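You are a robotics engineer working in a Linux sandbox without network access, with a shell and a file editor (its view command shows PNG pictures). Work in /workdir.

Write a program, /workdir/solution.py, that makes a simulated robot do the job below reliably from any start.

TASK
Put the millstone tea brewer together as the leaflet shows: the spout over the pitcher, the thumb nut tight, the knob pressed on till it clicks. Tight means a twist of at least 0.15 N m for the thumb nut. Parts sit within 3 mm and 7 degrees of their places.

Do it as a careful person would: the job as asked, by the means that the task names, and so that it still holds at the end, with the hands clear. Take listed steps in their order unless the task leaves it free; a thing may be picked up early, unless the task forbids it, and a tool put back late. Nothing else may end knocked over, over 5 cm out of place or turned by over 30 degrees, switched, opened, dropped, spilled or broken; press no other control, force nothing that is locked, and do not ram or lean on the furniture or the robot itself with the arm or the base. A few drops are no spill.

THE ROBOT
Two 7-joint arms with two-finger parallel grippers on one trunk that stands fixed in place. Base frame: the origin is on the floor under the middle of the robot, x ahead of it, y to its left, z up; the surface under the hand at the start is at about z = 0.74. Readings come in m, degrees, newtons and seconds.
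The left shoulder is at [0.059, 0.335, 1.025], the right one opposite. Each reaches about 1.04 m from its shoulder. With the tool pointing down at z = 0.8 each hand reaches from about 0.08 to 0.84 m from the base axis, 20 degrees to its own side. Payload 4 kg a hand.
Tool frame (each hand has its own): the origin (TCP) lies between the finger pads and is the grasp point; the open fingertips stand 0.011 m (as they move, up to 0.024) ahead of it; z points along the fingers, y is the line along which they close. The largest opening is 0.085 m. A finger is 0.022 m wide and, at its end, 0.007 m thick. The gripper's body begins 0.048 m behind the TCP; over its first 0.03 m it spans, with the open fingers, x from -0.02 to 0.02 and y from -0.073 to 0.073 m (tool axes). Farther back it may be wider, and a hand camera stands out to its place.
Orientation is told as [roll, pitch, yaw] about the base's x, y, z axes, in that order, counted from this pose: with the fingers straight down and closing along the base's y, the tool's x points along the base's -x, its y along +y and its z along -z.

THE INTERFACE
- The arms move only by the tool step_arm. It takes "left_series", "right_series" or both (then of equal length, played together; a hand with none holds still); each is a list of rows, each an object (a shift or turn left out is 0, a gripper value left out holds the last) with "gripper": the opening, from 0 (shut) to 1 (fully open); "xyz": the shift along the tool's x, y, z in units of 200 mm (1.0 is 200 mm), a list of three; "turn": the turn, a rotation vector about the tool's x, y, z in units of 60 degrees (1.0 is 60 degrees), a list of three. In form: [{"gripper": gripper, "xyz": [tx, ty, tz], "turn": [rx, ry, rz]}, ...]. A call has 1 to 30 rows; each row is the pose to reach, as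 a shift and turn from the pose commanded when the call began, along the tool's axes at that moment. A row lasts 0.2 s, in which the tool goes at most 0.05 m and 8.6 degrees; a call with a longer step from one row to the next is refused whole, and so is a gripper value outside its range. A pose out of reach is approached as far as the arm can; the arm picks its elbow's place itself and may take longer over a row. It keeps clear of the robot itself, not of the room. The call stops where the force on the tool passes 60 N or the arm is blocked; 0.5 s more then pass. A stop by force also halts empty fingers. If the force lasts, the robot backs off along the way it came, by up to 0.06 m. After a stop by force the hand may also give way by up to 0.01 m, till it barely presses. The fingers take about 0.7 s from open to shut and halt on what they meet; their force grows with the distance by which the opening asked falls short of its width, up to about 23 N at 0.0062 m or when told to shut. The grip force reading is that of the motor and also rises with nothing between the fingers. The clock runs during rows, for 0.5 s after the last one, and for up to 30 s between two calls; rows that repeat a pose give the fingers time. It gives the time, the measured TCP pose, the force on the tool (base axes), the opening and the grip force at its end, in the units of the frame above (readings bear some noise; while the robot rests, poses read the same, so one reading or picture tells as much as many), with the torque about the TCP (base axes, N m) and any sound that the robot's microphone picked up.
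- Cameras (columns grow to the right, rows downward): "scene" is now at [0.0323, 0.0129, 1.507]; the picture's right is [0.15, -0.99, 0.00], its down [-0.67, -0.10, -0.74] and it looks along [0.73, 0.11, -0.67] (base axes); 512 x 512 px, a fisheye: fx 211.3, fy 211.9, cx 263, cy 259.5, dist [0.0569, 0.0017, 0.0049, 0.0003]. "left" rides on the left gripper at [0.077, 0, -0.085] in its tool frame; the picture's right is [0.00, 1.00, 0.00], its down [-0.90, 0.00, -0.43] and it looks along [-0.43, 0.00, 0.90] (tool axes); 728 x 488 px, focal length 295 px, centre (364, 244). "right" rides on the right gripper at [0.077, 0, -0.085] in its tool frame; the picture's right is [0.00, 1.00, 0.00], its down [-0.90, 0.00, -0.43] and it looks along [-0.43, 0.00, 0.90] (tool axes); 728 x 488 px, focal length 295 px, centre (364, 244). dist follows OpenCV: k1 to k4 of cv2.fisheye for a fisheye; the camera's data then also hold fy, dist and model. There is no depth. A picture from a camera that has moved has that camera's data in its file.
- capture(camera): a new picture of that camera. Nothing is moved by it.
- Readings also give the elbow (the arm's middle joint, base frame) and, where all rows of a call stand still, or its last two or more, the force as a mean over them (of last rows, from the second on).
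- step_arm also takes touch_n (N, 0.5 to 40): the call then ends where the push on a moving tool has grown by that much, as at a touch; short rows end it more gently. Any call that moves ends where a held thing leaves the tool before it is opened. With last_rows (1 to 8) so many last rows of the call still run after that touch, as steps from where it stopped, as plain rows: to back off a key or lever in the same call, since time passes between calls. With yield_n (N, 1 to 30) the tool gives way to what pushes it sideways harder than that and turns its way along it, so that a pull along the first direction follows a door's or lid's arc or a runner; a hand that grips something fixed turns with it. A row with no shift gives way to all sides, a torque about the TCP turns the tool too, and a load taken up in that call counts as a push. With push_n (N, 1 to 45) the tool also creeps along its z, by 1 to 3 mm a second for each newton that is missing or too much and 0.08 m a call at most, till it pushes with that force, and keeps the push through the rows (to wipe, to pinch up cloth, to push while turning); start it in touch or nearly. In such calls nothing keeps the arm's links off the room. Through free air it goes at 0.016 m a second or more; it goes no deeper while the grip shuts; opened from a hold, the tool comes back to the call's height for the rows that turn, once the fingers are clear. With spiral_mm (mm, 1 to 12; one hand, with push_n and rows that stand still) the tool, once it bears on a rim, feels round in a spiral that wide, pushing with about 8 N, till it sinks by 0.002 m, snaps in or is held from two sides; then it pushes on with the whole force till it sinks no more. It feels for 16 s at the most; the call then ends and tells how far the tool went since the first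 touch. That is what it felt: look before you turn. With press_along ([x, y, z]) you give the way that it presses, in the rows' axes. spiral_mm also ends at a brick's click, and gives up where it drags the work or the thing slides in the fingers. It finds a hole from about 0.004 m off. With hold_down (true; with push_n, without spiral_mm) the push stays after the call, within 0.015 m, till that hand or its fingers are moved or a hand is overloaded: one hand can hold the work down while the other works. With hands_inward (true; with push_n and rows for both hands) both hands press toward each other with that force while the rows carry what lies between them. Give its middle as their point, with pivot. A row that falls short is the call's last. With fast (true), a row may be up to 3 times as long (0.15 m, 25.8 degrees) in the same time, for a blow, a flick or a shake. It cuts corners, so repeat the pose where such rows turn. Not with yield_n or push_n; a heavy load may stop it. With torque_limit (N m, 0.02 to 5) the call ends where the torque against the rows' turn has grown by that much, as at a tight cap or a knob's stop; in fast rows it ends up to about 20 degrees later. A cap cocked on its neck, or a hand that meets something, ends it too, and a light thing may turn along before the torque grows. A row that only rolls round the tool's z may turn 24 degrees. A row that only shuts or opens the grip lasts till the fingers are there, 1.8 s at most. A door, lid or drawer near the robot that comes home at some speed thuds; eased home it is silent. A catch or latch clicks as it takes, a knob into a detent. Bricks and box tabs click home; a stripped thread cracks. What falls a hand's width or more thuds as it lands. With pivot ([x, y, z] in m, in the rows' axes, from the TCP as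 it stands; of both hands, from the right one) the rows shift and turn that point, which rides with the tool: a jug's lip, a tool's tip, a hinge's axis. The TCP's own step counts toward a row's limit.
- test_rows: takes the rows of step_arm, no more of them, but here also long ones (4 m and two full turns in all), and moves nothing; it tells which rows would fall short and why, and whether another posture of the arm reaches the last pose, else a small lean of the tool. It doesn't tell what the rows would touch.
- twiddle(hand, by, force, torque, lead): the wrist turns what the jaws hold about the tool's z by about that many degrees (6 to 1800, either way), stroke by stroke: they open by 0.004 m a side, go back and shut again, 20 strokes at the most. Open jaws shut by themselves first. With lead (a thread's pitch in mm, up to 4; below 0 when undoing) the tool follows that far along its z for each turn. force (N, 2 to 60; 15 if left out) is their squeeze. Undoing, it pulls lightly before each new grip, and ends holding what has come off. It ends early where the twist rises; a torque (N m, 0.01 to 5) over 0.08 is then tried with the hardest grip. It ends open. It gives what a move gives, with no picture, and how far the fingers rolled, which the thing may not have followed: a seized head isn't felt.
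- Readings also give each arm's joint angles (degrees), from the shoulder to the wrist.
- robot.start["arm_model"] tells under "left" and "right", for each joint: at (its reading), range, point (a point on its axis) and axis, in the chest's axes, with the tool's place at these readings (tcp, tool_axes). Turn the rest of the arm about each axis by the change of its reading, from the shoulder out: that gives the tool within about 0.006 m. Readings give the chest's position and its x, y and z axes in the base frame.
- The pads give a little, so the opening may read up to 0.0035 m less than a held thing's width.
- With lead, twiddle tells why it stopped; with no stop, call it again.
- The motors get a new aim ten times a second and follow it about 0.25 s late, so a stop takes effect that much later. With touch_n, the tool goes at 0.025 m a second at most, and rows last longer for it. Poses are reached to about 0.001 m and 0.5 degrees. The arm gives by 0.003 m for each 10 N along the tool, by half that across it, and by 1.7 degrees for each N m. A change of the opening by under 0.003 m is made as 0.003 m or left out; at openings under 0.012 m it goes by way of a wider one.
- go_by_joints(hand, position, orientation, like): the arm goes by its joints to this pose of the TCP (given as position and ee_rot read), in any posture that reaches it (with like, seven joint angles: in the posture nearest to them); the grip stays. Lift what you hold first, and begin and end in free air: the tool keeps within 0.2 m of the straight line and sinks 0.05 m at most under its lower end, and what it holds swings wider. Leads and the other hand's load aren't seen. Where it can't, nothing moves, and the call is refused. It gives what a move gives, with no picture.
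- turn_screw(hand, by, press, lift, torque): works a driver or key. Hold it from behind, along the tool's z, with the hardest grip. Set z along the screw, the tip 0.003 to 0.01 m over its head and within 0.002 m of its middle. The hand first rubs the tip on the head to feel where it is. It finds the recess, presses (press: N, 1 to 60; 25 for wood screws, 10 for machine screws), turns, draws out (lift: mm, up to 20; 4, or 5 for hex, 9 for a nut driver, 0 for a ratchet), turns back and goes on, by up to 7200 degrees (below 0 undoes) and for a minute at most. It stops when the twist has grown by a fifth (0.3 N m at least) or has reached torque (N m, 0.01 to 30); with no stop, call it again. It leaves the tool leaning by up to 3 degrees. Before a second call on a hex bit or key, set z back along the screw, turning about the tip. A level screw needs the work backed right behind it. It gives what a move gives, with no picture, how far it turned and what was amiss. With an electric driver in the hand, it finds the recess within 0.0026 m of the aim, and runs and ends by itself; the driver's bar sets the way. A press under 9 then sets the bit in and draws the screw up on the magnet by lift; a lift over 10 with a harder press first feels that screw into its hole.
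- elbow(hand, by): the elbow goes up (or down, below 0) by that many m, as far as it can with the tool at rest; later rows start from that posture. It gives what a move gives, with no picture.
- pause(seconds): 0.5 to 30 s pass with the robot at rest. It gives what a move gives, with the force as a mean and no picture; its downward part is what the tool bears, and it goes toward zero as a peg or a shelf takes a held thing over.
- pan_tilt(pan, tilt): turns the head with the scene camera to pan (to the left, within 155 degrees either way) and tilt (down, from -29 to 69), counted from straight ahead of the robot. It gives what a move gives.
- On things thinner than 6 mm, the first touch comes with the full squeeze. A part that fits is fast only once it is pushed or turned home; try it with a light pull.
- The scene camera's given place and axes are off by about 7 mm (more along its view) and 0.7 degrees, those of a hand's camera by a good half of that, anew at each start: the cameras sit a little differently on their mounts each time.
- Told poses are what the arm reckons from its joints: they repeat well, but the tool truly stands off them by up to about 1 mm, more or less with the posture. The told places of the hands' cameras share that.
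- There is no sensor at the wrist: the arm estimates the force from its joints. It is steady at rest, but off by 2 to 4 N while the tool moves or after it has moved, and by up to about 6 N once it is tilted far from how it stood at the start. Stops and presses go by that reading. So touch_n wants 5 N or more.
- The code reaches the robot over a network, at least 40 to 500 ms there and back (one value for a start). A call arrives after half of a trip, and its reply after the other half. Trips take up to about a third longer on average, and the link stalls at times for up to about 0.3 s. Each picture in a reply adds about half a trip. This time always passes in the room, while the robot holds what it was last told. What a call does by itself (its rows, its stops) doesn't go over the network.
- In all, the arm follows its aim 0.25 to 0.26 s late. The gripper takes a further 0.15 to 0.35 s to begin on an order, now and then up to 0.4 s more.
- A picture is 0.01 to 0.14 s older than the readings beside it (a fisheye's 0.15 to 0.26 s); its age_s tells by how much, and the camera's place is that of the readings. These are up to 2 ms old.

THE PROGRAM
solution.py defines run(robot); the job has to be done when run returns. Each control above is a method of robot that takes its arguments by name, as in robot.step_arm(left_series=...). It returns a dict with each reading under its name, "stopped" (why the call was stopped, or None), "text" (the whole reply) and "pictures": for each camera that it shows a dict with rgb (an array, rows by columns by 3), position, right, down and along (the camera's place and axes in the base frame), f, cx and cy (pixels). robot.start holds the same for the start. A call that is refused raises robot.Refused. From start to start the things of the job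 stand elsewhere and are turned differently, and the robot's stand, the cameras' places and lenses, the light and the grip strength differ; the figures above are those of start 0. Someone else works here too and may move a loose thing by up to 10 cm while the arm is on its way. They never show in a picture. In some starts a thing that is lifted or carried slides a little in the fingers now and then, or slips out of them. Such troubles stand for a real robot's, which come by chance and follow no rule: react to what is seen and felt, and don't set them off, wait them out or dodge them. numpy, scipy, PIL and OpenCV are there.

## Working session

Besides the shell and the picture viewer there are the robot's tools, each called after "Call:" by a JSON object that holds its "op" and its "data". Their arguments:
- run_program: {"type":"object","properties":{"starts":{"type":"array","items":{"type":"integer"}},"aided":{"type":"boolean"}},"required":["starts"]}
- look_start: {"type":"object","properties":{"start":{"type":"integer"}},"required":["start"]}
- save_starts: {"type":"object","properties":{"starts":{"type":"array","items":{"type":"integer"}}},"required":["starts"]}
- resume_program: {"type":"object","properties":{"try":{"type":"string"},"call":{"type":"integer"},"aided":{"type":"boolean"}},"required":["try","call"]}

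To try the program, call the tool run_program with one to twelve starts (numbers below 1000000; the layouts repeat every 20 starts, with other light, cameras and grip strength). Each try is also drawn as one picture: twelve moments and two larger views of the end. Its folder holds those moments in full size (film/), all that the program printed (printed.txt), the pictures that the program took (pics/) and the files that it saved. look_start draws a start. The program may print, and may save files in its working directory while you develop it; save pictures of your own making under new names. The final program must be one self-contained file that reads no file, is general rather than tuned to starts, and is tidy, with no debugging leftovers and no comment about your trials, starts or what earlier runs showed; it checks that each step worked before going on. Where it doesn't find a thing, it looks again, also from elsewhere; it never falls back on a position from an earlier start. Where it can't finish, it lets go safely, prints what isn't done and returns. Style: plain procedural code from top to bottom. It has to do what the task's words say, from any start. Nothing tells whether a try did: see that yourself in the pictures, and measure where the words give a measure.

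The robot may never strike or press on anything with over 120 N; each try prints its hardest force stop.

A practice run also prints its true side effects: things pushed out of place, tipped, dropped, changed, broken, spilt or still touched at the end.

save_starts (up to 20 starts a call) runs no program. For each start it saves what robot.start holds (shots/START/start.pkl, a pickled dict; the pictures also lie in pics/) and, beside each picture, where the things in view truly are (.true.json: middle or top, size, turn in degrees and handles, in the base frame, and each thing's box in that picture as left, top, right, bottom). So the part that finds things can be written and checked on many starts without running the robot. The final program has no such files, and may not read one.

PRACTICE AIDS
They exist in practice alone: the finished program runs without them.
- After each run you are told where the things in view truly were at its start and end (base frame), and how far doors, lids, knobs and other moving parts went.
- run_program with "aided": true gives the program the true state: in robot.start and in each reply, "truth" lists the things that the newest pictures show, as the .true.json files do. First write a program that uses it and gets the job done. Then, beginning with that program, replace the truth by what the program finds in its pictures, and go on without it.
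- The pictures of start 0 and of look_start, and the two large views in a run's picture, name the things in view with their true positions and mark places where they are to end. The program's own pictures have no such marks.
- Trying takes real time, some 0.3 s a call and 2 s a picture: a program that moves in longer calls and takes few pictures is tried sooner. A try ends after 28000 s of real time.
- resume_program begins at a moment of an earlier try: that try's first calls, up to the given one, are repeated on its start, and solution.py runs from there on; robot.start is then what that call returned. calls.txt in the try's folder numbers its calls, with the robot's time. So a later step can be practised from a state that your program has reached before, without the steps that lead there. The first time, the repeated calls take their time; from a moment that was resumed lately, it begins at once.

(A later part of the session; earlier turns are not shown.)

```bash
cd /workdir && cat src/70_place.py; cat dev/hooks.py; cat dev/ed.py; cat dev/mk.sh; cat dev/sum.sh
```

```text
# ---------------------------------------------------------------- placing parts

def bring(hand, where, step, **options):
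    """Moves what the hand holds straight to that pose."""
    return move(hand, where @ inverse(WORLD["load"][hand]["grip"]), step, **options)


def draw_back(hand, name):
    """Opens the fingers a little and lifts them clear of the part."""
    set_opening(hand, max(width_of(hand), FITS[name]["width"] + 10))
    move(hand, backed(tool_of(hand), depth_of_grasp(tool_of(hand), name) + 22), 10)


def let_go(hand, where):
    name = WORLD["load"].pop(hand)["name"]
    WORLD["things"][name] = where
    draw_back(hand, name)


def free_place(hand):
    """A pose on the table for the held part, near by, with room round it now and later."""
    load, here = WORLD["load"][hand], held_pose(hand)
    name = load["name"]
    cloud = np.vstack([obstacles(WORLD["things"]), obstacles_at_turn_of(name)])
    low, rest = cloud[cloud[:, 2] < TABLE + 200, :2], footing(name, tool_of(hand), load["grip"])
    if rest is None:
        raise Trouble(f"the {name} can't be set down as it is held")

    def appeal(spot):
        room = np.linalg.norm(low - spot[:2], axis=1).min() - SHAPES[name]["radius"]
        spare = min(spare_reach(h, upright(*spot[:2], TABLE + z, 0)) for h in HANDS for z in (30, 130))
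        return min(room, 45) + 3 * min(room, 12) + min(spare, 20) / 4 - np.linalg.norm(spot[:2] - here[:2, 3]) / 25

    def worth(place):
        tool = place @ inverse(load["grip"])
        swing = abs(winding(hand, tool) - winding_now(hand))
        return merit(hand, raised(tool, 3), width_of(hand) + 10, cloud) + appeal(place[:3, 3]) / 2 - swing / 30

    spots = sorted(WORLD["spots"], key=appeal, reverse=True)[:40]
    place = max((pose(*spot[:2], yaw=yaw) @ rest for spot in spots for yaw in range(0, 360, 30)), key=worth)
    if worth(place) == -np.inf:
        raise Trouble(f"there is no room to set the {name} down")
    return place


def put_down(hand):
    """Sets the held part on a free spot of the table."""
    load, place = WORLD["load"][hand], free_place(hand)
    travel(hand, raised(place, 20) @ inverse(load["grip"]))
    check_grip(hand, look(hand))
    bring(hand, raised(place, 8), 8)
    bring(hand, raised(place, -1), 2, touch_n=6)
    let_go(hand, place)
    if tilt_of(place) > 6:
        lose(load["name"], fallen=True)


def aim(hand, name, turn):
    """Carries the part over its seat, measures both and lines it up just above. Returns the seat."""
    fit, load = FITS[name], WORLD["load"][hand]
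    hover = raised(seat_of(name) @ turn @ inverse(load["grip"]), fit["depth"] + 25)
    views = view_from_above(hand, hover) + view_from_hover(hand, hover)
    check_grip(hand, views[-1])
    if not relocate(views, fit["on"]):
        WORLD["base moved"] = True
        raise Trouble(f"the {fit['on']} is not where it was")
    seat = seat_of(name) @ turn
    for gap in (10, 6, 3):
        bring(hand, raised(seat, fit["depth"] + gap), 8)
    return seat


def insert(hand, name, turn):
    """Lowers the part into its seat, feeling for it if it rests on the rim, and lets it go."""
    for _ in range(3):
        rest = raised(aim(hand, name, turn), FITS[name].get("proud", 0))
        bring(hand, raised(rest, -1), 3, touch_n=6)
        dbg('down', offset(rest, held_pose(hand)))
        if offset(rest, held_pose(hand))[2] > 1.5:
            follow(hand, [tool_of(hand)] * 3, push_n=7, spiral_mm=2.5)
            dbg('spiral', offset(rest, held_pose(hand)))
        check_grip(hand, look(hand))
        if offset(rest, held_pose(hand))[2] < 2.0:
            return let_go(hand, rest @ inverse(turn))
        move(hand, raised(tool_of(hand), FITS[name]["depth"] + 10), 5)
    raise Trouble(f"the {name} does not go into its seat")


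def screw_down(hand, grasp):
    """Runs the nut down the stud and tightens it to well over the twist asked for, twice."""
    reach_for(hand, "nut", grasp)
    home, stops = seat_of("nut") @ grasp, 0
    for torque in [0.3] * 6 + [0.22] * 3:
        stopped = call("twiddle", hand=hand, by=700, force=20, torque=torque, lead=1.0)["stopped"] or ""
        stops = stops + 1 if "twist" in stopped else 0
        dbg('twiddle', offset(home, tool_of(hand)), stopped)
        if stops == 2 or "nothing" in stopped:
            break
        move(hand, upright(*raised(home, 2)[:3, 3], yaw_of(tool_of(hand))))
    draw_back(hand, "nut")
    if stops < 2:
        raise Trouble("the nut does not come tight")


def press_home(hand, grasp):
    """Presses on the knob's top with the shut fingertips till it clicks."""
    where = WORLD["things"]["knob"]
    touching = upright(*apply(where, [0, 0, SHAPES["knob"]["height"] + reach_of_tips(0)]), yaw_of(where @ grasp))
    travel(hand, raised(touching, 20), 0)
    for force in (24, 32, 40):
        move(hand, raised(touching, 4), 8)
        move(hand, raised(touching, -4 - 0.35 * force), 1.2, touch_n=force)
        move(hand, raised(tool_of(hand), 30), 5)
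        if WORLD["clicked"]:
            return
    raise Trouble("the knob did not click")


def misfit(views, name):
    """How a part truly sits, as a step from its seat; None if it isn't seen there."""
    things, period, seat = WORLD["things"], SHAPES[name]["period"], seat_of(name)
    heights = {3, 6, FITS[name]["depth"], FITS[name].get("proud", 0)}
    guesses = turns_within(seat, 12.5 * bool(period), 2.5) + [raised(seat, z) for z in heights]
    found = best_fit(views, name, guesses, (5, 5, 3, 3, 3, 5 if period else 0.01), things, reaches=(4, 2.5, 1.5))
    found = with_lip_found(views, name, found)
    dbg('inspect', name, offset(seat, found), support(views, name, found, things), te(name, found))
    return (seat, offset(seat, found)) if support(views, name, found, things) > 0.4 else (seat, None)


def is_seated(miss, proud=0.0, leeway=1.0):
    if miss is None:
        return False
    x, y, z, roll, pitch, yaw = miss / leeway
    return np.hypot(x, y) < 2.7 and -2.7 < z < proud + 2.7 and np.hypot(roll, pitch) < 4.5 and abs(yaw) < 5.5


def inspect(hand, name, proud=0.0):
    """Looks whether a part that was let go sits in its seat, and notes its pose."""
    things = WORLD["things"]
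    views = [look(hand)] + view_from_above(hand, tool_of(hand))
    seat, miss = misfit(views, name)
    if not is_seated(miss, proud):
        views = look_round(hand, seat, 110)
        seat, miss = misfit(views, name)
    if miss is None:
        lose(name, fallen=True)
        raise Trouble(f"the {name} is not in its seat")
    if not is_seated(miss, proud):
        things[name] = nudged(seat, miss)
        raise Trouble(f"the {name} does not sit right")
    things[name] = nudged(seat, [*miss[:2], np.clip(miss[2], 0, proud), 0, 0, miss[5]])
    relocate(views, name)


# ---------------------------------------------------------------- the job

def set_aside(name):
    """Moves a part to a free spot and rights it as far as one grasp allows. False if no hand can take it."""
    choice = plan_moving(name)
    if choice:
        pick(choice[0], name, choice[1])
        put_down(choice[0])
    return bool(choice)


def is_on_stud(name):
    x, y, z = offset(seat_of(name), WORLD["things"][name])[:3]
    return np.hypot(x, y) < 3 and z < FITS[name]["proud"] + 3.5


def advance(name):
    """Brings a part to its seat, or at least to where that can be done from."""
    things, proud = WORLD["things"], FITS[name].get("proud", 0)
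    find_what_moved(name)
    for other in loose_parts():
        if other != name and other in things and other not in WORLD["set aside"] and is_in_the_way(other):
            WORLD["set aside"].add(other)
            set_aside(other)
            find_what_moved(name)
    choice = plan_mounting(name) if tilt_of(things[name]) < 6 else None
    if choice is None:
        if not set_aside(name):
            lose(name, fallen=True)
            raise Trouble(f"no hand can take the {name} from where it is")
        return
    hand, grasp, turn = choice
    if not (proud and is_on_stud(name)):
        pick(hand, name, grasp)
        insert(hand, name, turn)
        inspect(hand, name, proud)
    if name == "nut":
        screw_down(hand, grasp)
    if name == "knob":
        press_home(hand, grasp)
    if proud:
        inspect(hand, name)
    WORLD["done"].append(name)


def lower_and_open(hand):
    """Lowers whatever is between the fingers till it rests on something, opens them and lifts them clear."""
    tool, width, cloud = tool_of(hand), max(width_of(hand), 0), obstacles(WORLD["things"])
    load = WORLD["load"].get(hand)
    if load:
        note_fall(hand)
    if WORLD["shut"][hand] and width > 2:
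        steps = (raised(tool, -z) for z in range(4, 200, 4))
        way = list(takewhile(lambda m: can_stand(hand, m, hand_boxes(width), cloud, 2), steps))
        follow(hand, [tool] + way, touch_n=6)
    if WORLD["shut"][hand]:
        set_opening(hand, width + 12)
    move(hand, at_height(tool_of(hand), np.clip(tool[2, 3] + 30, TABLE + 130, HIGH)), 10)


def recover():
    """After a step that went wrong: sets down what the hand still holds, and lifts it clear."""
    hand = WORLD["working"]
    if hand in WORLD["load"]:
        try:
            return put_down(hand)
        except Trouble as trouble:
            print(trouble)
    lower_and_open(hand)


def mount(name):
    """Keeps at a part till it is in its seat."""
    WORLD.update({"failed": [], "set aside": set(), "clicked": False})
    for _ in range(9):
        try:
            advance(name)
        except Trouble as trouble:
            print(f"{trouble}; trying again")
            recover()
        if name in WORLD["done"]:
            return
    raise Stuck(f"the {name} could not be placed")


def shifted_parts():
    """Looks round the finished brewer and tells which of the parts in sight no longer sit right."""
    hand = WORLD["working"]
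    views = look_round(hand, WORLD["things"]["bed"] @ pose(x=40), 170)
    return [name for name in ("cup", "pitcher", "bed", "bowl", "lid", "handle", "knob")
            if not is_seated(misfit(views, name)[1], leeway=1.5)]


def run(robot):
    begin(robot)
    try:
        survey()
        for name in PARTS:
            mark(name)
            mount(name)
        for name in shifted_parts():
            WORLD["done"].remove(name)
            if name in ("cup", "handle"):
                lose(name, fallen=True)
                mount(name)
    except (Trouble, Stuck) as trouble:
        print(f"Stopped: {trouble}")
    try:
        if WORLD["working"] in WORLD["load"]:
            lower_and_open(WORLD["working"])
        make_room(None)
    except Trouble as trouble:
        print(trouble)
    undone = [name for name in PARTS if name not in WORLD["done"]]
    print("Not done: " + ", ".join(undone) if undone else "The brewer is put together.")


# ======== development hooks
import pickle as _pk, time as _time, traceback as _tb
np.set_printoptions(suppress=True, linewidth=200, precision=1)
_LOG = dict(views=[], calls=[], marks=[])
_TRUTH = {}
def _truth(r):
    for t in r.get('truth') or []:
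        n = t['name'].split()[-1]
        if n in SHAPES and 'size' in t: _TRUTH[n] = t
_call = call
def call(control, **a):
    r = _call(control, **a); _truth(r); _LOG['n'] = _LOG.get('n', 0) + 1
    if control == 'test_rows':
        if 'short' in r['text']: print('   #%d' % _LOG['n'], 'TEST', r['text'][:150])
        return r
    extra = [l for l in r['text'].split('\n') if not l.startswith(('left_', 'right_', 'chest', 'head', 'clock', 'left joints', 'right joints'))]
    _LOG['calls'].append((_LOG['n'], control, {k: v for k, v in a.items() if 'series' not in k}, {k: v for k, v in r.items() if k not in ('pictures',)}))
    if extra:
        h = WORLD['working'] or 'left'
        print('   #%d' % _LOG['n'], control, {k: v for k, v in a.items() if 'series' not in k}, r[h + '_position'], r[h + '_wrist_force'], r[h + '_wrist_torque'], r[h + '_grip_width'], ' | '.join(extra).replace("; the commanded pose now lies on the row's line, as far along as the tool got", '').replace('the force on the tool changed by as much as was asked', 'touch'))
    return r
def look(hand):
    call("pause", seconds=0.5)
    r = WORLD["robot"].capture(camera=hand); _truth(r); _LOG['n'] += 1
    pic = r["pictures"][hand]
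    _LOG['views'].append(dict(n=_LOG['n'], pic={k: v for k, v in pic.items() if k != 'rgb'}, hand=hand, tool=tool_of(hand), width=width_of(hand), truth=r.get('truth'),
        tag='<'.join(f.name for f in _tb.extract_stack()[-2:-5:-1]), things=dict(WORLD['things']), load={h: dict(l) for h, l in WORLD['load'].items()}, mount=dict(WORLD['mount']), done=list(WORLD['done'])))
    return make_view(pic, hand, tool_of(hand), width_of(hand), WORLD["load"].get(hand))
def dbg(*a):
    print('#%d v%d' % (_LOG.get('n', 0), len(_LOG['views']) - 1), *[np.r_[x[:3, 3], yaw_of(x), tilt_of(x)] if getattr(x, 'shape', 0) == (4, 4) else round(float(x), 2) if isinstance(x, (float, np.floating)) else x for x in a])
def tr(*names):
    return ' '.join('T:%s %s y%.0f t%.0f' % (n, np.round(1000*np.r_[t['centre'][:2], t['foot_top_z'][0]]).astype(int), t['yaw'], t['tilt']) for n in names for t in [_TRUTH.get(n)] if t)
def te(n, w):
    t = _TRUTH.get(n)
    if not t: return ''
    b = SHAPES[n]['bounds']
    return 'TE %s t%.0f y%.0f' % (1000 * np.array(t['centre']) - apply(w, (b[0::2] + b[1::2]) / 2 * [n != 'pitcher', 1, 1]), t['tilt'], wrap(t['yaw'] - yaw_of(w), SHAPES[n]['period'] or 1e-3))
def mark(tag):
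    _LOG['marks'].append((tag, _LOG.get('n', 0), _pk.dumps({k: v for k, v in WORLD.items() if k not in ('robot', 'last')}))); dbg('MARK', tag, WORLD['last']['clock'])
def _judge():
    T = {n: pose(1000 * t['centre'][0], 1000 * t['centre'][1], 1000 * t['foot_top_z'][0], t['yaw']) @ pose(x=-{'bed': 12.4, 'bowl': 11.5}.get(n, 0)) for n, t in _TRUTH.items()}
    if 'base' not in T: return ''
    N, bad = {'base': T['base']}, []
    for n in PARTS:
        N[n] = seat_of(n, N); e = offset(N[n], T[n])[:3]; y = wrap(yaw_of(T[n]) - yaw_of(N[n]), SHAPES[n]['period'] or 1e-3)
        if np.linalg.norm(e) > 2.3 or abs(y) > 4.5 or _TRUTH[n]['tilt'] > 3: bad.append('%s %s y%.0f t%.0f' % (n, e, y, _TRUTH[n]['tilt']))
    return 'JUDGE ' + ('; '.join(bad[:4]) or 'ok')
_run = run
def run(robot):
    _truth(robot.start); t = _time.time()
    try: _run(robot)
    except Exception as e: print(_tb.format_exc()); _print('EXC', repr(e))
    finally:
        _LOG['world'] = {k: v for k, v in WORLD.items() if k not in ('robot', 'last')}
        _pk.dump(_LOG, open('log.pkl', 'wb')); _OUT.close(); _print('real', round(_time.time() - t), 'cpu', round(_time.process_time()), 'done', len(WORLD['done']), _last[0], _judge())
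_OUT = open('dbg.txt', 'w'); _print = print
import re as _re
_last = ['']
def print(*a): _last[0] = a[0][:60] if isinstance(a[0], str) else ''; _print(_re.sub(' +', ' ', ' '.join(map(str, a))).replace('[ ', '['), file=_OUT, flush=True)
def sub(f,*pairs):
    import glob
    f=glob.glob(f'/workdir/src/{f}*.py')[0] if '/' not in f else f
    s=open(f).read()
    for a,b in zip(pairs[::2],pairs[1::2]):
        assert s.count(a)==1,(s.count(a),a)
        s=s.replace(a,b)
    open(f,'w').write(s)
def fn(f,name,text):
    import glob,re
    f=glob.glob(f'/workdir/src/{f}*.py')[0]
    s=open(f).read()
    m=re.search(r'^def '+name+r'\(.*?(?=\n\n\n|\n*\Z)',s,re.S|re.M); assert m,name
    s=s[:m.start()]+text.strip('\n')+s[m.end():] if text.strip() else s[:m.start()].rstrip('\n')+s[m.end():]
    open(f,'w').write(s)
#!/bin/bash
cd /workdir; cat src/*.py "$@" dev/hooks.py > solution.py && python3 -c "import ast;ast.parse(open('solution.py').read())"
#!/bin/bash
# troubles of a batch
for d in $(ls -d /workdir/runs/$1_* | sort -V); do echo "== ${d##*_}"; grep -h "again\|heard\|left the\|leaves\|spiral \[\|ot done\|blocked\|reach" $d/dbg.txt | sed -e 's/; trying again//; s/step_arm {[^}]*} \[[^]]*\] \[[^]]*\] \[[^]]*\]//' | uniq -c | sed 's/^ *1 //; s/^ *//' | cut -c1-${2:-150} | tr '\n' ';'; echo; done
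```

```bash
cd /workdir && cat src/10_shapes.py src/20_vision.py
```

```text
"""Puts the millstone tea brewer together, in the order of its leaflet.

Every part is found by fitting its shape to the edges in the hand cameras' pictures.
Lengths are in mm, angles in degrees, poses are 4 x 4 matrices in the robot's base frame.
"""
from itertools import islice, product, takewhile

import cv2
import numpy as np
from scipy.spatial.transform import Rotation

TABLE = 740.0
HANDS = ("left", "right")


# ---------------------------------------------------------------- poses

def pose(x=0.0, y=0.0, z=0.0, yaw=0.0, pitch=0.0, roll=0.0):
    m = np.eye(4)
    m[:3, :3] = Rotation.from_euler("xyz", [roll, pitch, yaw], degrees=True).as_matrix()
    m[:3, 3] = x, y, z
    return m


def inverse(m):
    return np.linalg.inv(m)


def apply(m, points):
    return np.asarray(points, float) @ m[:3, :3].T + m[:3, 3]


def nudged(m, step):
    """The pose shifted by step[:3] and turned about its own origin by the rotation vector step[3:]."""
    out = m.copy()
    out[:3, :3] = Rotation.from_rotvec(step[3:], degrees=True).as_matrix() @ m[:3, :3]
    out[:3, 3] += step[:3]
    return out


def offset(a, b):
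    """The step that nudges pose a onto pose b."""
    turn = Rotation.from_matrix(b[:3, :3] @ a[:3, :3].T).as_rotvec(degrees=True)
    return np.r_[b[:3, 3] - a[:3, 3], turn]


def raised(m, by):
    return pose(z=by) @ m


def at_height(m, z):
    return raised(m, z - m[2, 3])


def yaw_of(m):
    return np.degrees(np.arctan2(-m[0, 1], m[1, 1]))


def tilt_of(m):
    return np.degrees(np.arccos(np.clip(m[2, 2], -1, 1)))


def apart(a, b):
    return np.linalg.norm(a[:2, 3] - b[:2, 3])


def wrap(angle, period=360.0):
    return (angle + period / 2) % period - period / 2


def unit(v):
    return v / np.maximum(np.linalg.norm(v, axis=-1, keepdims=True), 1e-9)


# ---------------------------------------------------------------- the parts' shapes

# A shape stands on z = 0. It is a profile (r, z) turned about z, plus boxes (x0, x1, y0, y1, z0, z1),
# less pockets (boxes) and bores (x, r, z0, z1). "period" is the turn after which it looks the same.
SOCKET_X, PITCHER_X, CUP_X, LUG_X = -64.0, 16.0, 80.0, 44.0
SHAPES = {
    "base": dict(colour="dark", period=360, boxes=[(-109.8, 109.8, -49.8, 49.8, 1.7, 18)],
                 pockets=[(SOCKET_X - 13, SOCKET_X + 13, -13, 13, 8, 18)],
                 bores=[(PITCHER_X, 26, 14, 18), (CUP_X, 18.5, 14, 18)]),
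    "holder": dict(colour="brass", period=180, boxes=[(-62, 62, -20, 20, 0, 18)], pegs=[(-50, 50, -3, 3, 18, 34)]),
    "pillar": dict(colour="wood", period=90, creases=True,
                   profile=[(0, 10), (21, 10), (21, 15), (17, 22), (18.7, 41), (17.1, 62), (21, 68),
                            (21, 74), (2.9, 74), (2.9, 94.8), (1.9, 96), (0, 96)],
                   boxes=[(-12, 12, -12, 12, 0, 11), (-8, 8, -8, 8, 74, 78.5)]),
    "pitcher": dict(colour="dark", period=360, lip=True,
                    profile=[(0, 0), (22, 0), (24, 2), (25.2, 9), (25.4, 20), (24.4, 35), (23.9, 42), (24.7, 48),
                             (22, 48), (22, 4), (0, 4)]),
    "cup": dict(colour="white", period=0,
                profile=[(0, 0), (12.5, 0), (13, 2), (17, 4), (20.7, 9), (22, 15), (22, 21), (24, 26.3),
                         (22.8, 28), (20.5, 27), (19, 20), (18, 11), (11, 5), (0, 5)]),
    "bed": dict(colour="grey", period=360,
                profile=[(0, 0), (44.5, 0.6), (45.5, 4), (45.4, 20), (41.9, 19.6), (41.5, 6.2), (0, 6.2)],
                boxes=[(43, 69.6, -8.8, 8.8, 3, 6), (43, 67.8, -8.8, -6.2, 5, 13), (43, 67.8, 6.2, 8.8, 5, 13)],
                pockets=[(-8.3, 8.3, -8.3, 8.3, 0, 6.2), (40, 46, -6, 6, 6, 20.1), (40, 46, -8, 8, 13.1, 20.1)]),
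    "washer": dict(colour="white", period=0, profile=[(3.4, 0), (14.4, 0), (14.5, 4.3), (3.4, 5.1)]),
    "nut": dict(colour="brass", period=0, profile=[(3.2, 0.8), (12.9, 0.8), (12.9, 12.9), (3.2, 13.2)]),
    "bowl": dict(colour="grey", period=360,
                 profile=[(0, 22), (16, 22), (16, 0), (30, 0.4), (29.8, 61.6), (25.3, 62), (24, 60.3), (24, 27),
                          (0, 27)],
                 boxes=[(27, 53, -8, 8, 39, 53.7)], bores=[(LUG_X, 3.8, 39, 53.7)]),
    "basket": dict(colour="grey", period=0,
                   profile=[(0, 0), (22, 0), (23, 2.5), (23, 28.3), (28.3, 28.3), (28.1, 37.1), (21, 37), (21, 2),
                            (0, 2)]),
    "lid": dict(colour="grey", period=0,
                profile=[(0, 0), (19.5, 0), (19.5, 7.5), (29, 7.5), (29, 15.2), (3, 16.5), (2.9, 24), (0, 24)]),
    "handle": dict(colour="wood", period=0,
                   profile=[(0, 0), (3.2, 0.4), (3.3, 13.7), (6.7, 13.7), (6.7, 17), (5.9, 20.5), (7.4, 43), (7, 50),
                            (4.2, 53.3), (0, 53.3)]),
    "knob": dict(colour="wood", period=0,
                 profile=[(0, 9), (3.3, 9), (3.3, 0), (7.7, 0), (7.7, 6), (10, 11.5), (9.9, 15.7), (6.9, 20),
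                          (0, 20)]),
}
LIP_RADIUS, LIP_SPREAD = 23.4, 28.0
RASTER = 8


def in_box(x, y, z, box):
    return (x >= box[0]) & (x <= box[1]) & (y >= box[2]) & (y <= box[3]) & (z >= box[4]) & (z <= box[5])


def in_solid(shape, points):
    solid = np.zeros(points.shape[:-1], bool)
    x, y, z = np.ascontiguousarray(np.moveaxis(points, -1, 0), np.float32)
    if "section" in shape:
        rows, cols = shape["section"].shape
        row = np.clip(np.floor(z * RASTER).astype(int) + 1, 0, rows - 1)
        solid = shape["section"][row, np.minimum((np.hypot(x, y) * RASTER).astype(int), cols - 1)]
    for box in shape.get("boxes", ()):
        solid |= in_box(x, y, z, box)
    for box in shape.get("pockets", ()):
        solid &= ~in_box(x, y, z, box)
    for centre, radius, low, high in shape.get("bores", ()):
        solid &= ~((np.hypot(x - centre, y) < radius) & (z >= low) & (z <= high))
    return solid


def circle(radius, z, x=0.0):
    """Points and tangents round a level circle."""
    a = np.linspace(0, 2 * np.pi, 4 * int(max(5, radius)), endpoint=False)
    return np.c_[x + radius * np.cos(a), radius * np.sin(a), z + 0 * a, -np.sin(a), np.cos(a), 0 * a]


def corners(box):
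    return np.array([(x, y, z) for x in box[0:2] for y in box[2:4] for z in box[4:6]], float)


def line(a, b):
    """Points and tangents along a straight edge, short of its ends."""
    length = np.linalg.norm(b - a)
    count = int(np.clip(length, 1, 50))
    points = a + np.linspace(0, 1, count + 2)[1:-1, None] * (b - a)
    return np.c_[points, np.tile((b - a) / length, (count, 1))]


def plan_points(area, z, step):
    x, y = np.meshgrid(np.arange(area[0], area[1], step), np.arange(area[2], area[3], step))
    return np.dstack([x, y, np.full(x.shape, z)])


def box_edges(box):
    c = corners(box)
    return [line(c[i], c[i | bit]) for i in range(8) for bit in (1, 2, 4) if not i & bit]


def facings(profile):
    """For each stretch of a profile, the angle of its normal above the level (radians)."""
    out, up = np.diff(profile, axis=0).T
    return np.arctan2(-out, up)


def flank(profile):
    """Samples (r, z, normal r, normal z) of a turned surface."""
    samples = []
    for a, b, facing in zip(profile, profile[1:], facings(profile)):
        count = int(np.ceil(np.linalg.norm(b - a) / 1.5))
        samples += [(*(a + (b - a) * (k + 0.5) / count), np.cos(facing), np.sin(facing)) for k in range(count)]
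    return np.array(samples)


def soft_bends(profile):
    """Points round the soft bends of a turned surface, their tangents, and the normals on either side."""
    rows = [np.zeros((0, 12))]
    for (r, z), before, after in zip(profile[1:], facings(profile), facings(profile)[1:]):
        if 0 < after - before < 0.6:
            ring = circle(r, z)
            sides = [ring[:, :3] * [1, 1, 0] * np.cos(t) / r + [0, 0, np.sin(t)] for t in (before, after)]
            rows.append(np.hstack([ring, *sides]))
    return np.hsplit(np.vstack(rows), 4)


def prepare_shape(shape):
    """Adds the section, the flank, the sharp convex edges and the bounds to a shape."""
    edges = [e for box in shape.get("boxes", []) + shape.get("pockets", []) for e in box_edges(box)]
    edges += [circle(r, z, x) for x, r, *heights in shape.get("bores", ()) for z in heights]
    if "profile" in shape:
        profile = np.array(shape["profile"], float)
        section = np.zeros((profile.max(0)[::-1] * RASTER + 4).astype(int), np.uint8)
        cv2.fillPoly(section, [np.round(profile * RASTER + [0, 1]).astype(np.int32)], 1)
        shape.update(section=section > 0, flank=flank(profile), bends=soft_bends(profile))
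        edges += [circle(r, z) for r, z in profile if r > 0]
    points, tangents = np.hsplit(np.vstack(edges), 2)
    u = unit(np.cross(tangents, [0.31, 0.47, 0.83]))
    a = np.linspace(0, 2 * np.pi, 48, endpoint=False)[:, None, None]
    around = np.cos(a) * u + np.sin(a) * np.cross(tangents, u)
    filled = in_solid(shape, points + 0.9 * around)
    sharp = (filled.mean(0) > 0.1) & ((filled.mean(0) < 0.44) | shape.get("creases", False) & (abs(filled.mean(0) - 0.75) < 0.08))
    outward = -unit((around * filled[..., None]).sum(0))
    if "lip" in shape:
        points, ahead = (drawn_out(p) for p in (points, points + 0.1 * tangents))
        tangents = unit(ahead - points)
    tops = [plan_points(box, box[5], 9.0).reshape(-1, 3) for box in shape.get("boxes", []) + shape.get("pegs", [])]
    shape.update(points=points[sharp], tangents=tangents[sharp], outward=outward[sharp], hull=points,
                 cloud=np.vstack([points[::2], *tops]),
                 bounds=np.c_[points.min(0), points.max(0)].ravel(),
                 height=points[:, 2].max(), radius=np.hypot(points[:, 0], points[:, 1]).max())


def middle_of(name, where):
    return where @ pose(z=SHAPES[name]["height"] / 2)


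def lip_bulge(angle):
    return 3.7 * np.clip(1 - np.abs(angle) / LIP_SPREAD, 0, 1) ** 1.5


def drawn_out(points):
    """The points with the top rim drawn out to a pouring lip on the +x side."""
    bulge = lip_bulge(np.angle(points @ [1, 1j, 0], deg=True)) * (points[:, 2] > points[:, 2].max() - 1)
    return points + bulge[:, None] * unit(points * [1, 1, 0])


# ---------------------------------------------------------------- the gripper's shape

def reach_of_tips(width):
    """How far the fingertips stand ahead of the TCP at this opening."""
    return np.sqrt(57.15 ** 2 - (width / 2 - 4.9) ** 2) - 32.7


def finger_boxes(width):
    """Boxes round the pads, their carriers and the links, in the tool frame."""
    tip, y = reach_of_tips(width), width / 2
    one = [(-11.5, 11.5, y, y + 8, tip - 38, tip),
           (-9, 9, y + 7, y + 15, tip - 38, tip - 1),
           (-15, 15, y + 3, y + 30, tip - 58, tip - 31),
           (-20, 20, y + 3, max(y + 32, 62), -85, tip - 44)]
    return one + [(x0, x1, -y1, -y0, z0, z1) for x0, x1, y0, y1, z0, z1 in one]


PALM_BOXES = [(-38, 38, -45, 45, -150, -62), (-20, 20, -30, 30, -80, -48)]
WRIST_BOXES = [(30, 98, -24, 24, -118, -76), (-58, -30, -18, 18, -105, -65), (-48, 85, -50, 50, -165, -122),
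               (-50, 50, -50, 50, -330, -150)]


# ---------------------------------------------------------------- pictures

# What the program knows: the robot, its last readings, each camera's correction,
# where the things are, and which parts have been put in place.
WORLD = {}


def edge_field(image):
    """Each pixel's gradient as a complex number, squared so that both sides of an edge count alike."""
    gx, gy = (cv2.Sobel(image, cv2.CV_32F, dx, 1 - dx, scale=0.125) for dx in (1, 0))
    return ((gx + 1j * gy) ** 2).sum(2)


def make_view(picture, hand, tool, width, load=None):
    """A picture with its brightness and colour channels, its field of edge directions and its geometry."""
    rgb = np.asarray(picture["rgb"], np.float32)
    r, g, b = cv2.split(rgb)
    grey = cv2.GaussianBlur((r + 2 * g + b) / 4, (0, 0), 0.7)
    image = np.dstack([grey, cv2.GaussianBlur(np.dstack([r - g, (r + g) / 2 - b]) * 0.6, (0, 0), 1.0)])
    field = edge_field(image)
    power = np.abs(field)
    faint = np.maximum(2.5 * np.sqrt(np.median(power)), 0.8 + 0.012 * cv2.blur(grey, (7, 7)))
    told = np.eye(4)
    told[:3] = np.c_[picture["right"], picture["down"], picture["along"], 1000 * np.asarray(picture["position"])]
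    told[:3, :3] = Rotation.from_matrix(told[:3, :3]).as_matrix()
    view = dict(rgb=rgb, image=image, field=(field / (power + faint ** 2)).astype(np.complex64), faint=faint,
                told=told, hand=hand, tool=tool, width=width, f=picture["f"], free=np.ones_like(grey),
                centre=np.array([picture["cx"], picture["cy"]]) - 0.5,
                held={load["name"]: tool @ load["grip"]} if load else {})
    for box in finger_boxes(width) + PALM_BOXES:
        pixels = project(view, apply(tool, corners(np.add(box, [-3, 3, -3, 3, 0, 3]))))
        cv2.fillConvexPoly(view["free"], cv2.convexHull(np.clip(pixels, -9999, 9999).astype(np.int32)), 0)
    low, high = np.percentile(grey[view["free"] > 0], [70, 92])
    view["white"] = rgb[(grey >= low) & (grey <= high)].mean(0)
    return view


def camera_of(view):
    return view["told"] @ WORLD["mount"][view["hand"]]


def project(view, points):
    local = apply(inverse(camera_of(view)), points)
    return view["centre"] + view["f"] * local[..., :2] / np.maximum(local[..., 2:], 1.0)


def in_frame(view, pixels, margin=3):
    return np.all((pixels >= margin) & (pixels <= np.array(view["field"].shape[::-1]) - 1 - margin), axis=-1)


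def sample(image, pixels):
    """The image's values at a two-dimensional array of pixel positions."""
    if np.iscomplexobj(image):
        return sample(image[..., None].view(np.float32), pixels).view(np.complex64)[..., 0]
    return cv2.remap(image, np.clip(pixels, -9, 9999).astype(np.float32), None, cv2.INTER_LINEAR)


def crossing(starts, end, box):
    """From where to where, as shares of the way, the lines from the starts to the end run through a box."""
    way = end - starts
    way[np.abs(way) < 1e-9] = 1e-9
    a, b = (np.array(box[0::2]) - starts) / way, (np.array(box[1::2]) - starts) / way
    return np.maximum(np.minimum(a, b).max(-1), 0), np.minimum(np.maximum(a, b).min(-1), 1)


def behind_hand(view, points):
    to_tool = inverse(view["tool"])
    starts, eye = apply(to_tool, points), apply(to_tool, camera_of(view)[:3, 3])
    hidden = np.zeros(len(points), bool)
    for box in finger_boxes(view["width"]) + PALM_BOXES:
        enter, leave = crossing(starts, eye, np.add(box, [-1, 1, -1, 1, -1, 1]))
        hidden |= enter < leave
    return hidden


def behind_thing(view, points, name, where):
    shape, to_thing = SHAPES[name], inverse(where)
    starts, eye = apply(to_thing, points), apply(to_thing, camera_of(view)[:3, 3])
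    enter, leave = crossing(starts, eye, shape["bounds"])
    hidden = enter < leave
    if hidden.any():
        shares = np.linspace(enter[hidden], leave[hidden], 40)[..., None]
        hidden[hidden] = in_solid(shape, starts[hidden] + shares * (eye - starts[hidden])).any(0)
    return hidden


def silhouette(shape, eye):
    """The points at which a turned surface faces away from the eye, and its normals there."""
    r, z, nr, nz = shape["flank"].T
    cosine = (nr * r - nz * (eye[2] - z)) / (nr * np.hypot(eye[0], eye[1]) + 1e-9)
    r, z, nr, nz = np.tile(shape["flank"][np.abs(cosine) < 1].T, 2)
    half = np.arccos(cosine[np.abs(cosine) < 1])
    a = np.arctan2(eye[1], eye[0]) + np.r_[half, -half]
    points, tangents, before, after = shape["bends"]
    turning = ((eye - points) * before).sum(1) * ((eye - points) * after).sum(1) < 0
    normals = unit(np.cross(tangents, eye - points))
    normals *= np.sign((normals * before).sum(1))[:, None]
    return (np.vstack([np.c_[r * np.cos(a), r * np.sin(a), z], points[turning]]),
            np.vstack([np.c_[nr * np.cos(a), nr * np.sin(a), nz], normals[turning]]))


def outline(view, name, where, others):
    """The points of a thing's edges and silhouette that the view shows, and their normals in the picture.

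    With None for the others, only the thing itself hides any of them.
    """
    shape, camera = SHAPES[name], camera_of(view)
    eye = apply(inverse(where), camera[:3, 3])
    points, outward = shape["points"], shape["outward"]
    normals = np.cross(shape["tangents"], eye - points)
    if "flank" in shape:
        rim, facing = silhouette(shape, eye)
        points, normals, outward = np.vstack([points, rim]), np.vstack([normals, facing]), np.vstack([outward, facing])
    normals = normals * np.sign((normals * outward).sum(1) + 1e-9)[:, None]
    points, lifted = apply(where, points), apply(where, points + 0.45 * outward)
    seen = ~behind_thing(view, lifted, name, where)
    if others is not None:
        seen[seen] = in_frame(view, project(view, points[seen])) & ~behind_hand(view, points[seen])
        for other, place in {**others, **view["held"]}.items():
            if other != name:
                seen[seen] = ~behind_thing(view, points[seen] + [0, 0, 1], other, place)
    return points[seen], unit((normals[seen] @ where[:3, :3].T @ camera[:3, :3])[:, :2])


# ---------------------------------------------------------------- fitting shapes to pictures

def agreement(view, pixels, normals):
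    """How well the picture's edges run along an outline, from -1 to 1 for each point."""
    return (sample(view["field"], pixels) * (normals[..., 0] - 1j * normals[..., 1]) ** 2).real


def support(views, name, where, others):
    """The mean agreement along a thing's outline; 0 if too little of it is in view."""
    found = [np.zeros(10)]
    for view in views:
        points, normals = outline(view, name, where, others)
        if len(points):
            found.append(agreement(view, project(view, points)[None], normals)[0])
    return np.concatenate(found).mean()


def grid(a, b, reach, step):
    """Shifts along the directions a and b, within a circle."""
    u = np.arange(-int(reach / step), int(reach / step) + 1) * step
    return np.array([i * np.asarray(a) + j * np.asarray(b) for i in u for j in u if np.hypot(i, j) <= reach], float)


def level_grid(reach, step):
    return grid([1, 0, 0], [0, 1, 0], reach, step)


def cube_grid(reach, step):
    u = np.arange(-reach, reach + 0.01, step)
    return np.stack(np.meshgrid(u, u, u), -1).reshape(-1, 3)


def turns_within(where, reach, step):
    """The pose turned about its own axis, by steps to both sides."""
    return [where @ pose(yaw=a) for a in sorted(np.arange(-reach, reach + 0.01, step), key=abs)]


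def search(views, name, guesses, shifts, others, doubt=0.4):
    """Of the guessed poses, each tried with all the shifts, the one that accounts for the most edges."""
    best, best_score = guesses[0], -np.inf
    for guess in guesses:
        score = np.zeros(len(shifts))
        for view in views:
            points, normals = outline(view, name, guess, others)
            if len(points):
                score += (agreement(view, project(view, points + shifts[:, None]), normals) - doubt).sum(1)
        score -= 0.01 * np.linalg.norm(shifts, axis=1)
        if score.max() > best_score:
            best, best_score = pose(*shifts[score.argmax()]) @ guess, score.max()
    return best


def edge_offsets(view, pixels, normals, reach):
    """How far along each normal the nearest clear edge lies (pixels), and how much it counts."""
    steps = np.arange(-reach - 1, reach + 1.01, 0.5)
    across = pixels[:, None] + steps[:, None] * normals[:, None]
    along = (normals[:, ::-1] * [1, -1])[:, None]
    values = sum(sample(view["image"], across + k * along) for k in (-1, 0, 1)) / 3
    slope = np.linalg.norm(values[:, 2:] - values[:, :-2], axis=2)
    before, here, after, steps = slope[:, :-2], slope[:, 1:-1], slope[:, 2:], steps[2:-2]
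    merit = np.sqrt(here) * ((here >= before) & (here > after)) * np.exp(-0.7 * (steps / reach) ** 2)
    pick = np.arange(len(pixels)), merit.argmax(1)
    before, here, after = before[pick], here[pick], after[pick]
    fine = np.clip(0.25 * (after - before) / np.maximum(2 * here - before - after, 1e-6), -0.25, 0.25)
    faint = sample(view["faint"], pixels[None])[0]
    return steps[pick[1]] + fine, (merit[pick] > 0) * here ** 2 / (here ** 2 + 4 * faint ** 2 + 1e-6)


def balanced(normals):
    """Weights by which all directions of an outline count about alike."""
    weights = 1 / (((normals @ normals[::4].T) ** 2 > 0.9).mean(1) + 0.05)
    return weights / weights.mean()


def exactness(views, name, where, others):
    """The share of a thing's outline that has a clear edge within about a pixel."""
    found = [np.zeros(20)]
    for view in views:
        points, normals = outline(view, name, where, others)
        if len(points):
            miss, weight = edge_offsets(view, project(view, points), normals, 4)
            found.append(weight * np.exp(-miss ** 2) * balanced(normals))
    return np.concatenate(found).mean()


def edge_equations(view, points, normals, reach):
    """Weighted edge offsets, and how each changes as its point moves (per mm, base axes)."""
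    pixels = project(view, points)
    miss, weight = edge_offsets(view, pixels, normals, reach)
    weight = np.sqrt(weight) / (1 + (miss / (0.5 * reach)) ** 2)
    rates = np.stack([((project(view, points + 0.1 * e) - pixels) * normals).sum(1) / 0.1 for e in np.eye(3)], 1)
    return miss * weight, rates * weight[:, None]


def with_turns(rates, arms):
    return np.c_[rates, np.radians(np.cross(arms, rates))]


def refine(views, name, guess, slack, others, prior=None, axes=np.eye(3), reaches=(3, 2, 1.5)):
    """Fits a pose to the edges. slack is how far it may well differ from the prior along and about the axes."""
    where, prior = guess, guess if prior is None else prior
    stiffness = np.kron(np.eye(2), axes.T) * (2.0 / np.array(slack, float))[:, None]
    for reach in reaches:
        outlines = [(view, *outline(view, name, where, others)) for view in views]
        first = inverse(where)
        for _ in range(3):
            rows, misses = [stiffness], [stiffness @ offset(where, prior)]
            for view, points, normals in outlines:
                if len(points):
                    moved = apply(where @ first, points)
                    miss, rates = edge_equations(view, moved, normals, reach)
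                    rows.append(with_turns(rates, moved - where[:3, 3]))
                    misses.append(miss)
            where = nudged(where, np.linalg.lstsq(np.vstack(rows), np.concatenate(misses), rcond=None)[0])
    return where


def best_fit(views, name, guesses, slack, others, **options):
    fits = [refine(views, name, guess, slack, others, **options) for guess in guesses]
    return max(fits, key=lambda where: support(views, name, where, others))


def calibrate(hand, views, things):
    """Corrects how a hand's camera sits, so that the things stand at one place each in all its views."""
    names = list(things)
    size = 6 + 3 * len(names)
    stiffness = np.diag([0.5, 0.5, 0.5, 4, 4, 4] + [0.3] * (size - 6))
    for scope, reach in (22, 6), (12, 5), (6, 4), (0, 3), (0, 2), (0, 1.5), (0, 1.5):
        mount = WORLD["mount"][hand]
        rows, misses = [stiffness], [stiffness[:, :6] @ offset(mount, np.eye(4))]
        for view in views:
            for name in names if reach <= 2 else ["base"]:
                seen = things[name]
                if scope:
                    seen = search([view], name, turns_within(seen, 2, 1), level_grid(scope, 1.2), things)
                points, normals = outline(view, name, seen, things)
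                if len(points):
                    miss, rates = edge_equations(view, points, normals, reach)
                    row, axes, k = np.zeros((len(points), size)), view["told"][:3, :3], 6 + 3 * names.index(name)
                    row[:, :6] = -with_turns(rates @ axes, (points - camera_of(view)[:3, 3]) @ axes)
                    row[:, k:k + 3] = with_turns(rates, points - seen[:3, 3])[:, [0, 1, 5]]
                    rows.append(row)
                    misses.append(miss + row[:, k:k + 3] @ offset(things[name], seen)[[0, 1, 5]])
        step = np.linalg.lstsq(np.vstack(rows), np.concatenate(misses), rcond=None)[0]
        WORLD["mount"][hand] = nudged(mount, step[:6])
        for name, (x, y, turn) in zip(names, step[6:].reshape(-1, 3)):
            things[name] = nudged(things[name], [x, y, 0, 0, 0, turn])
```

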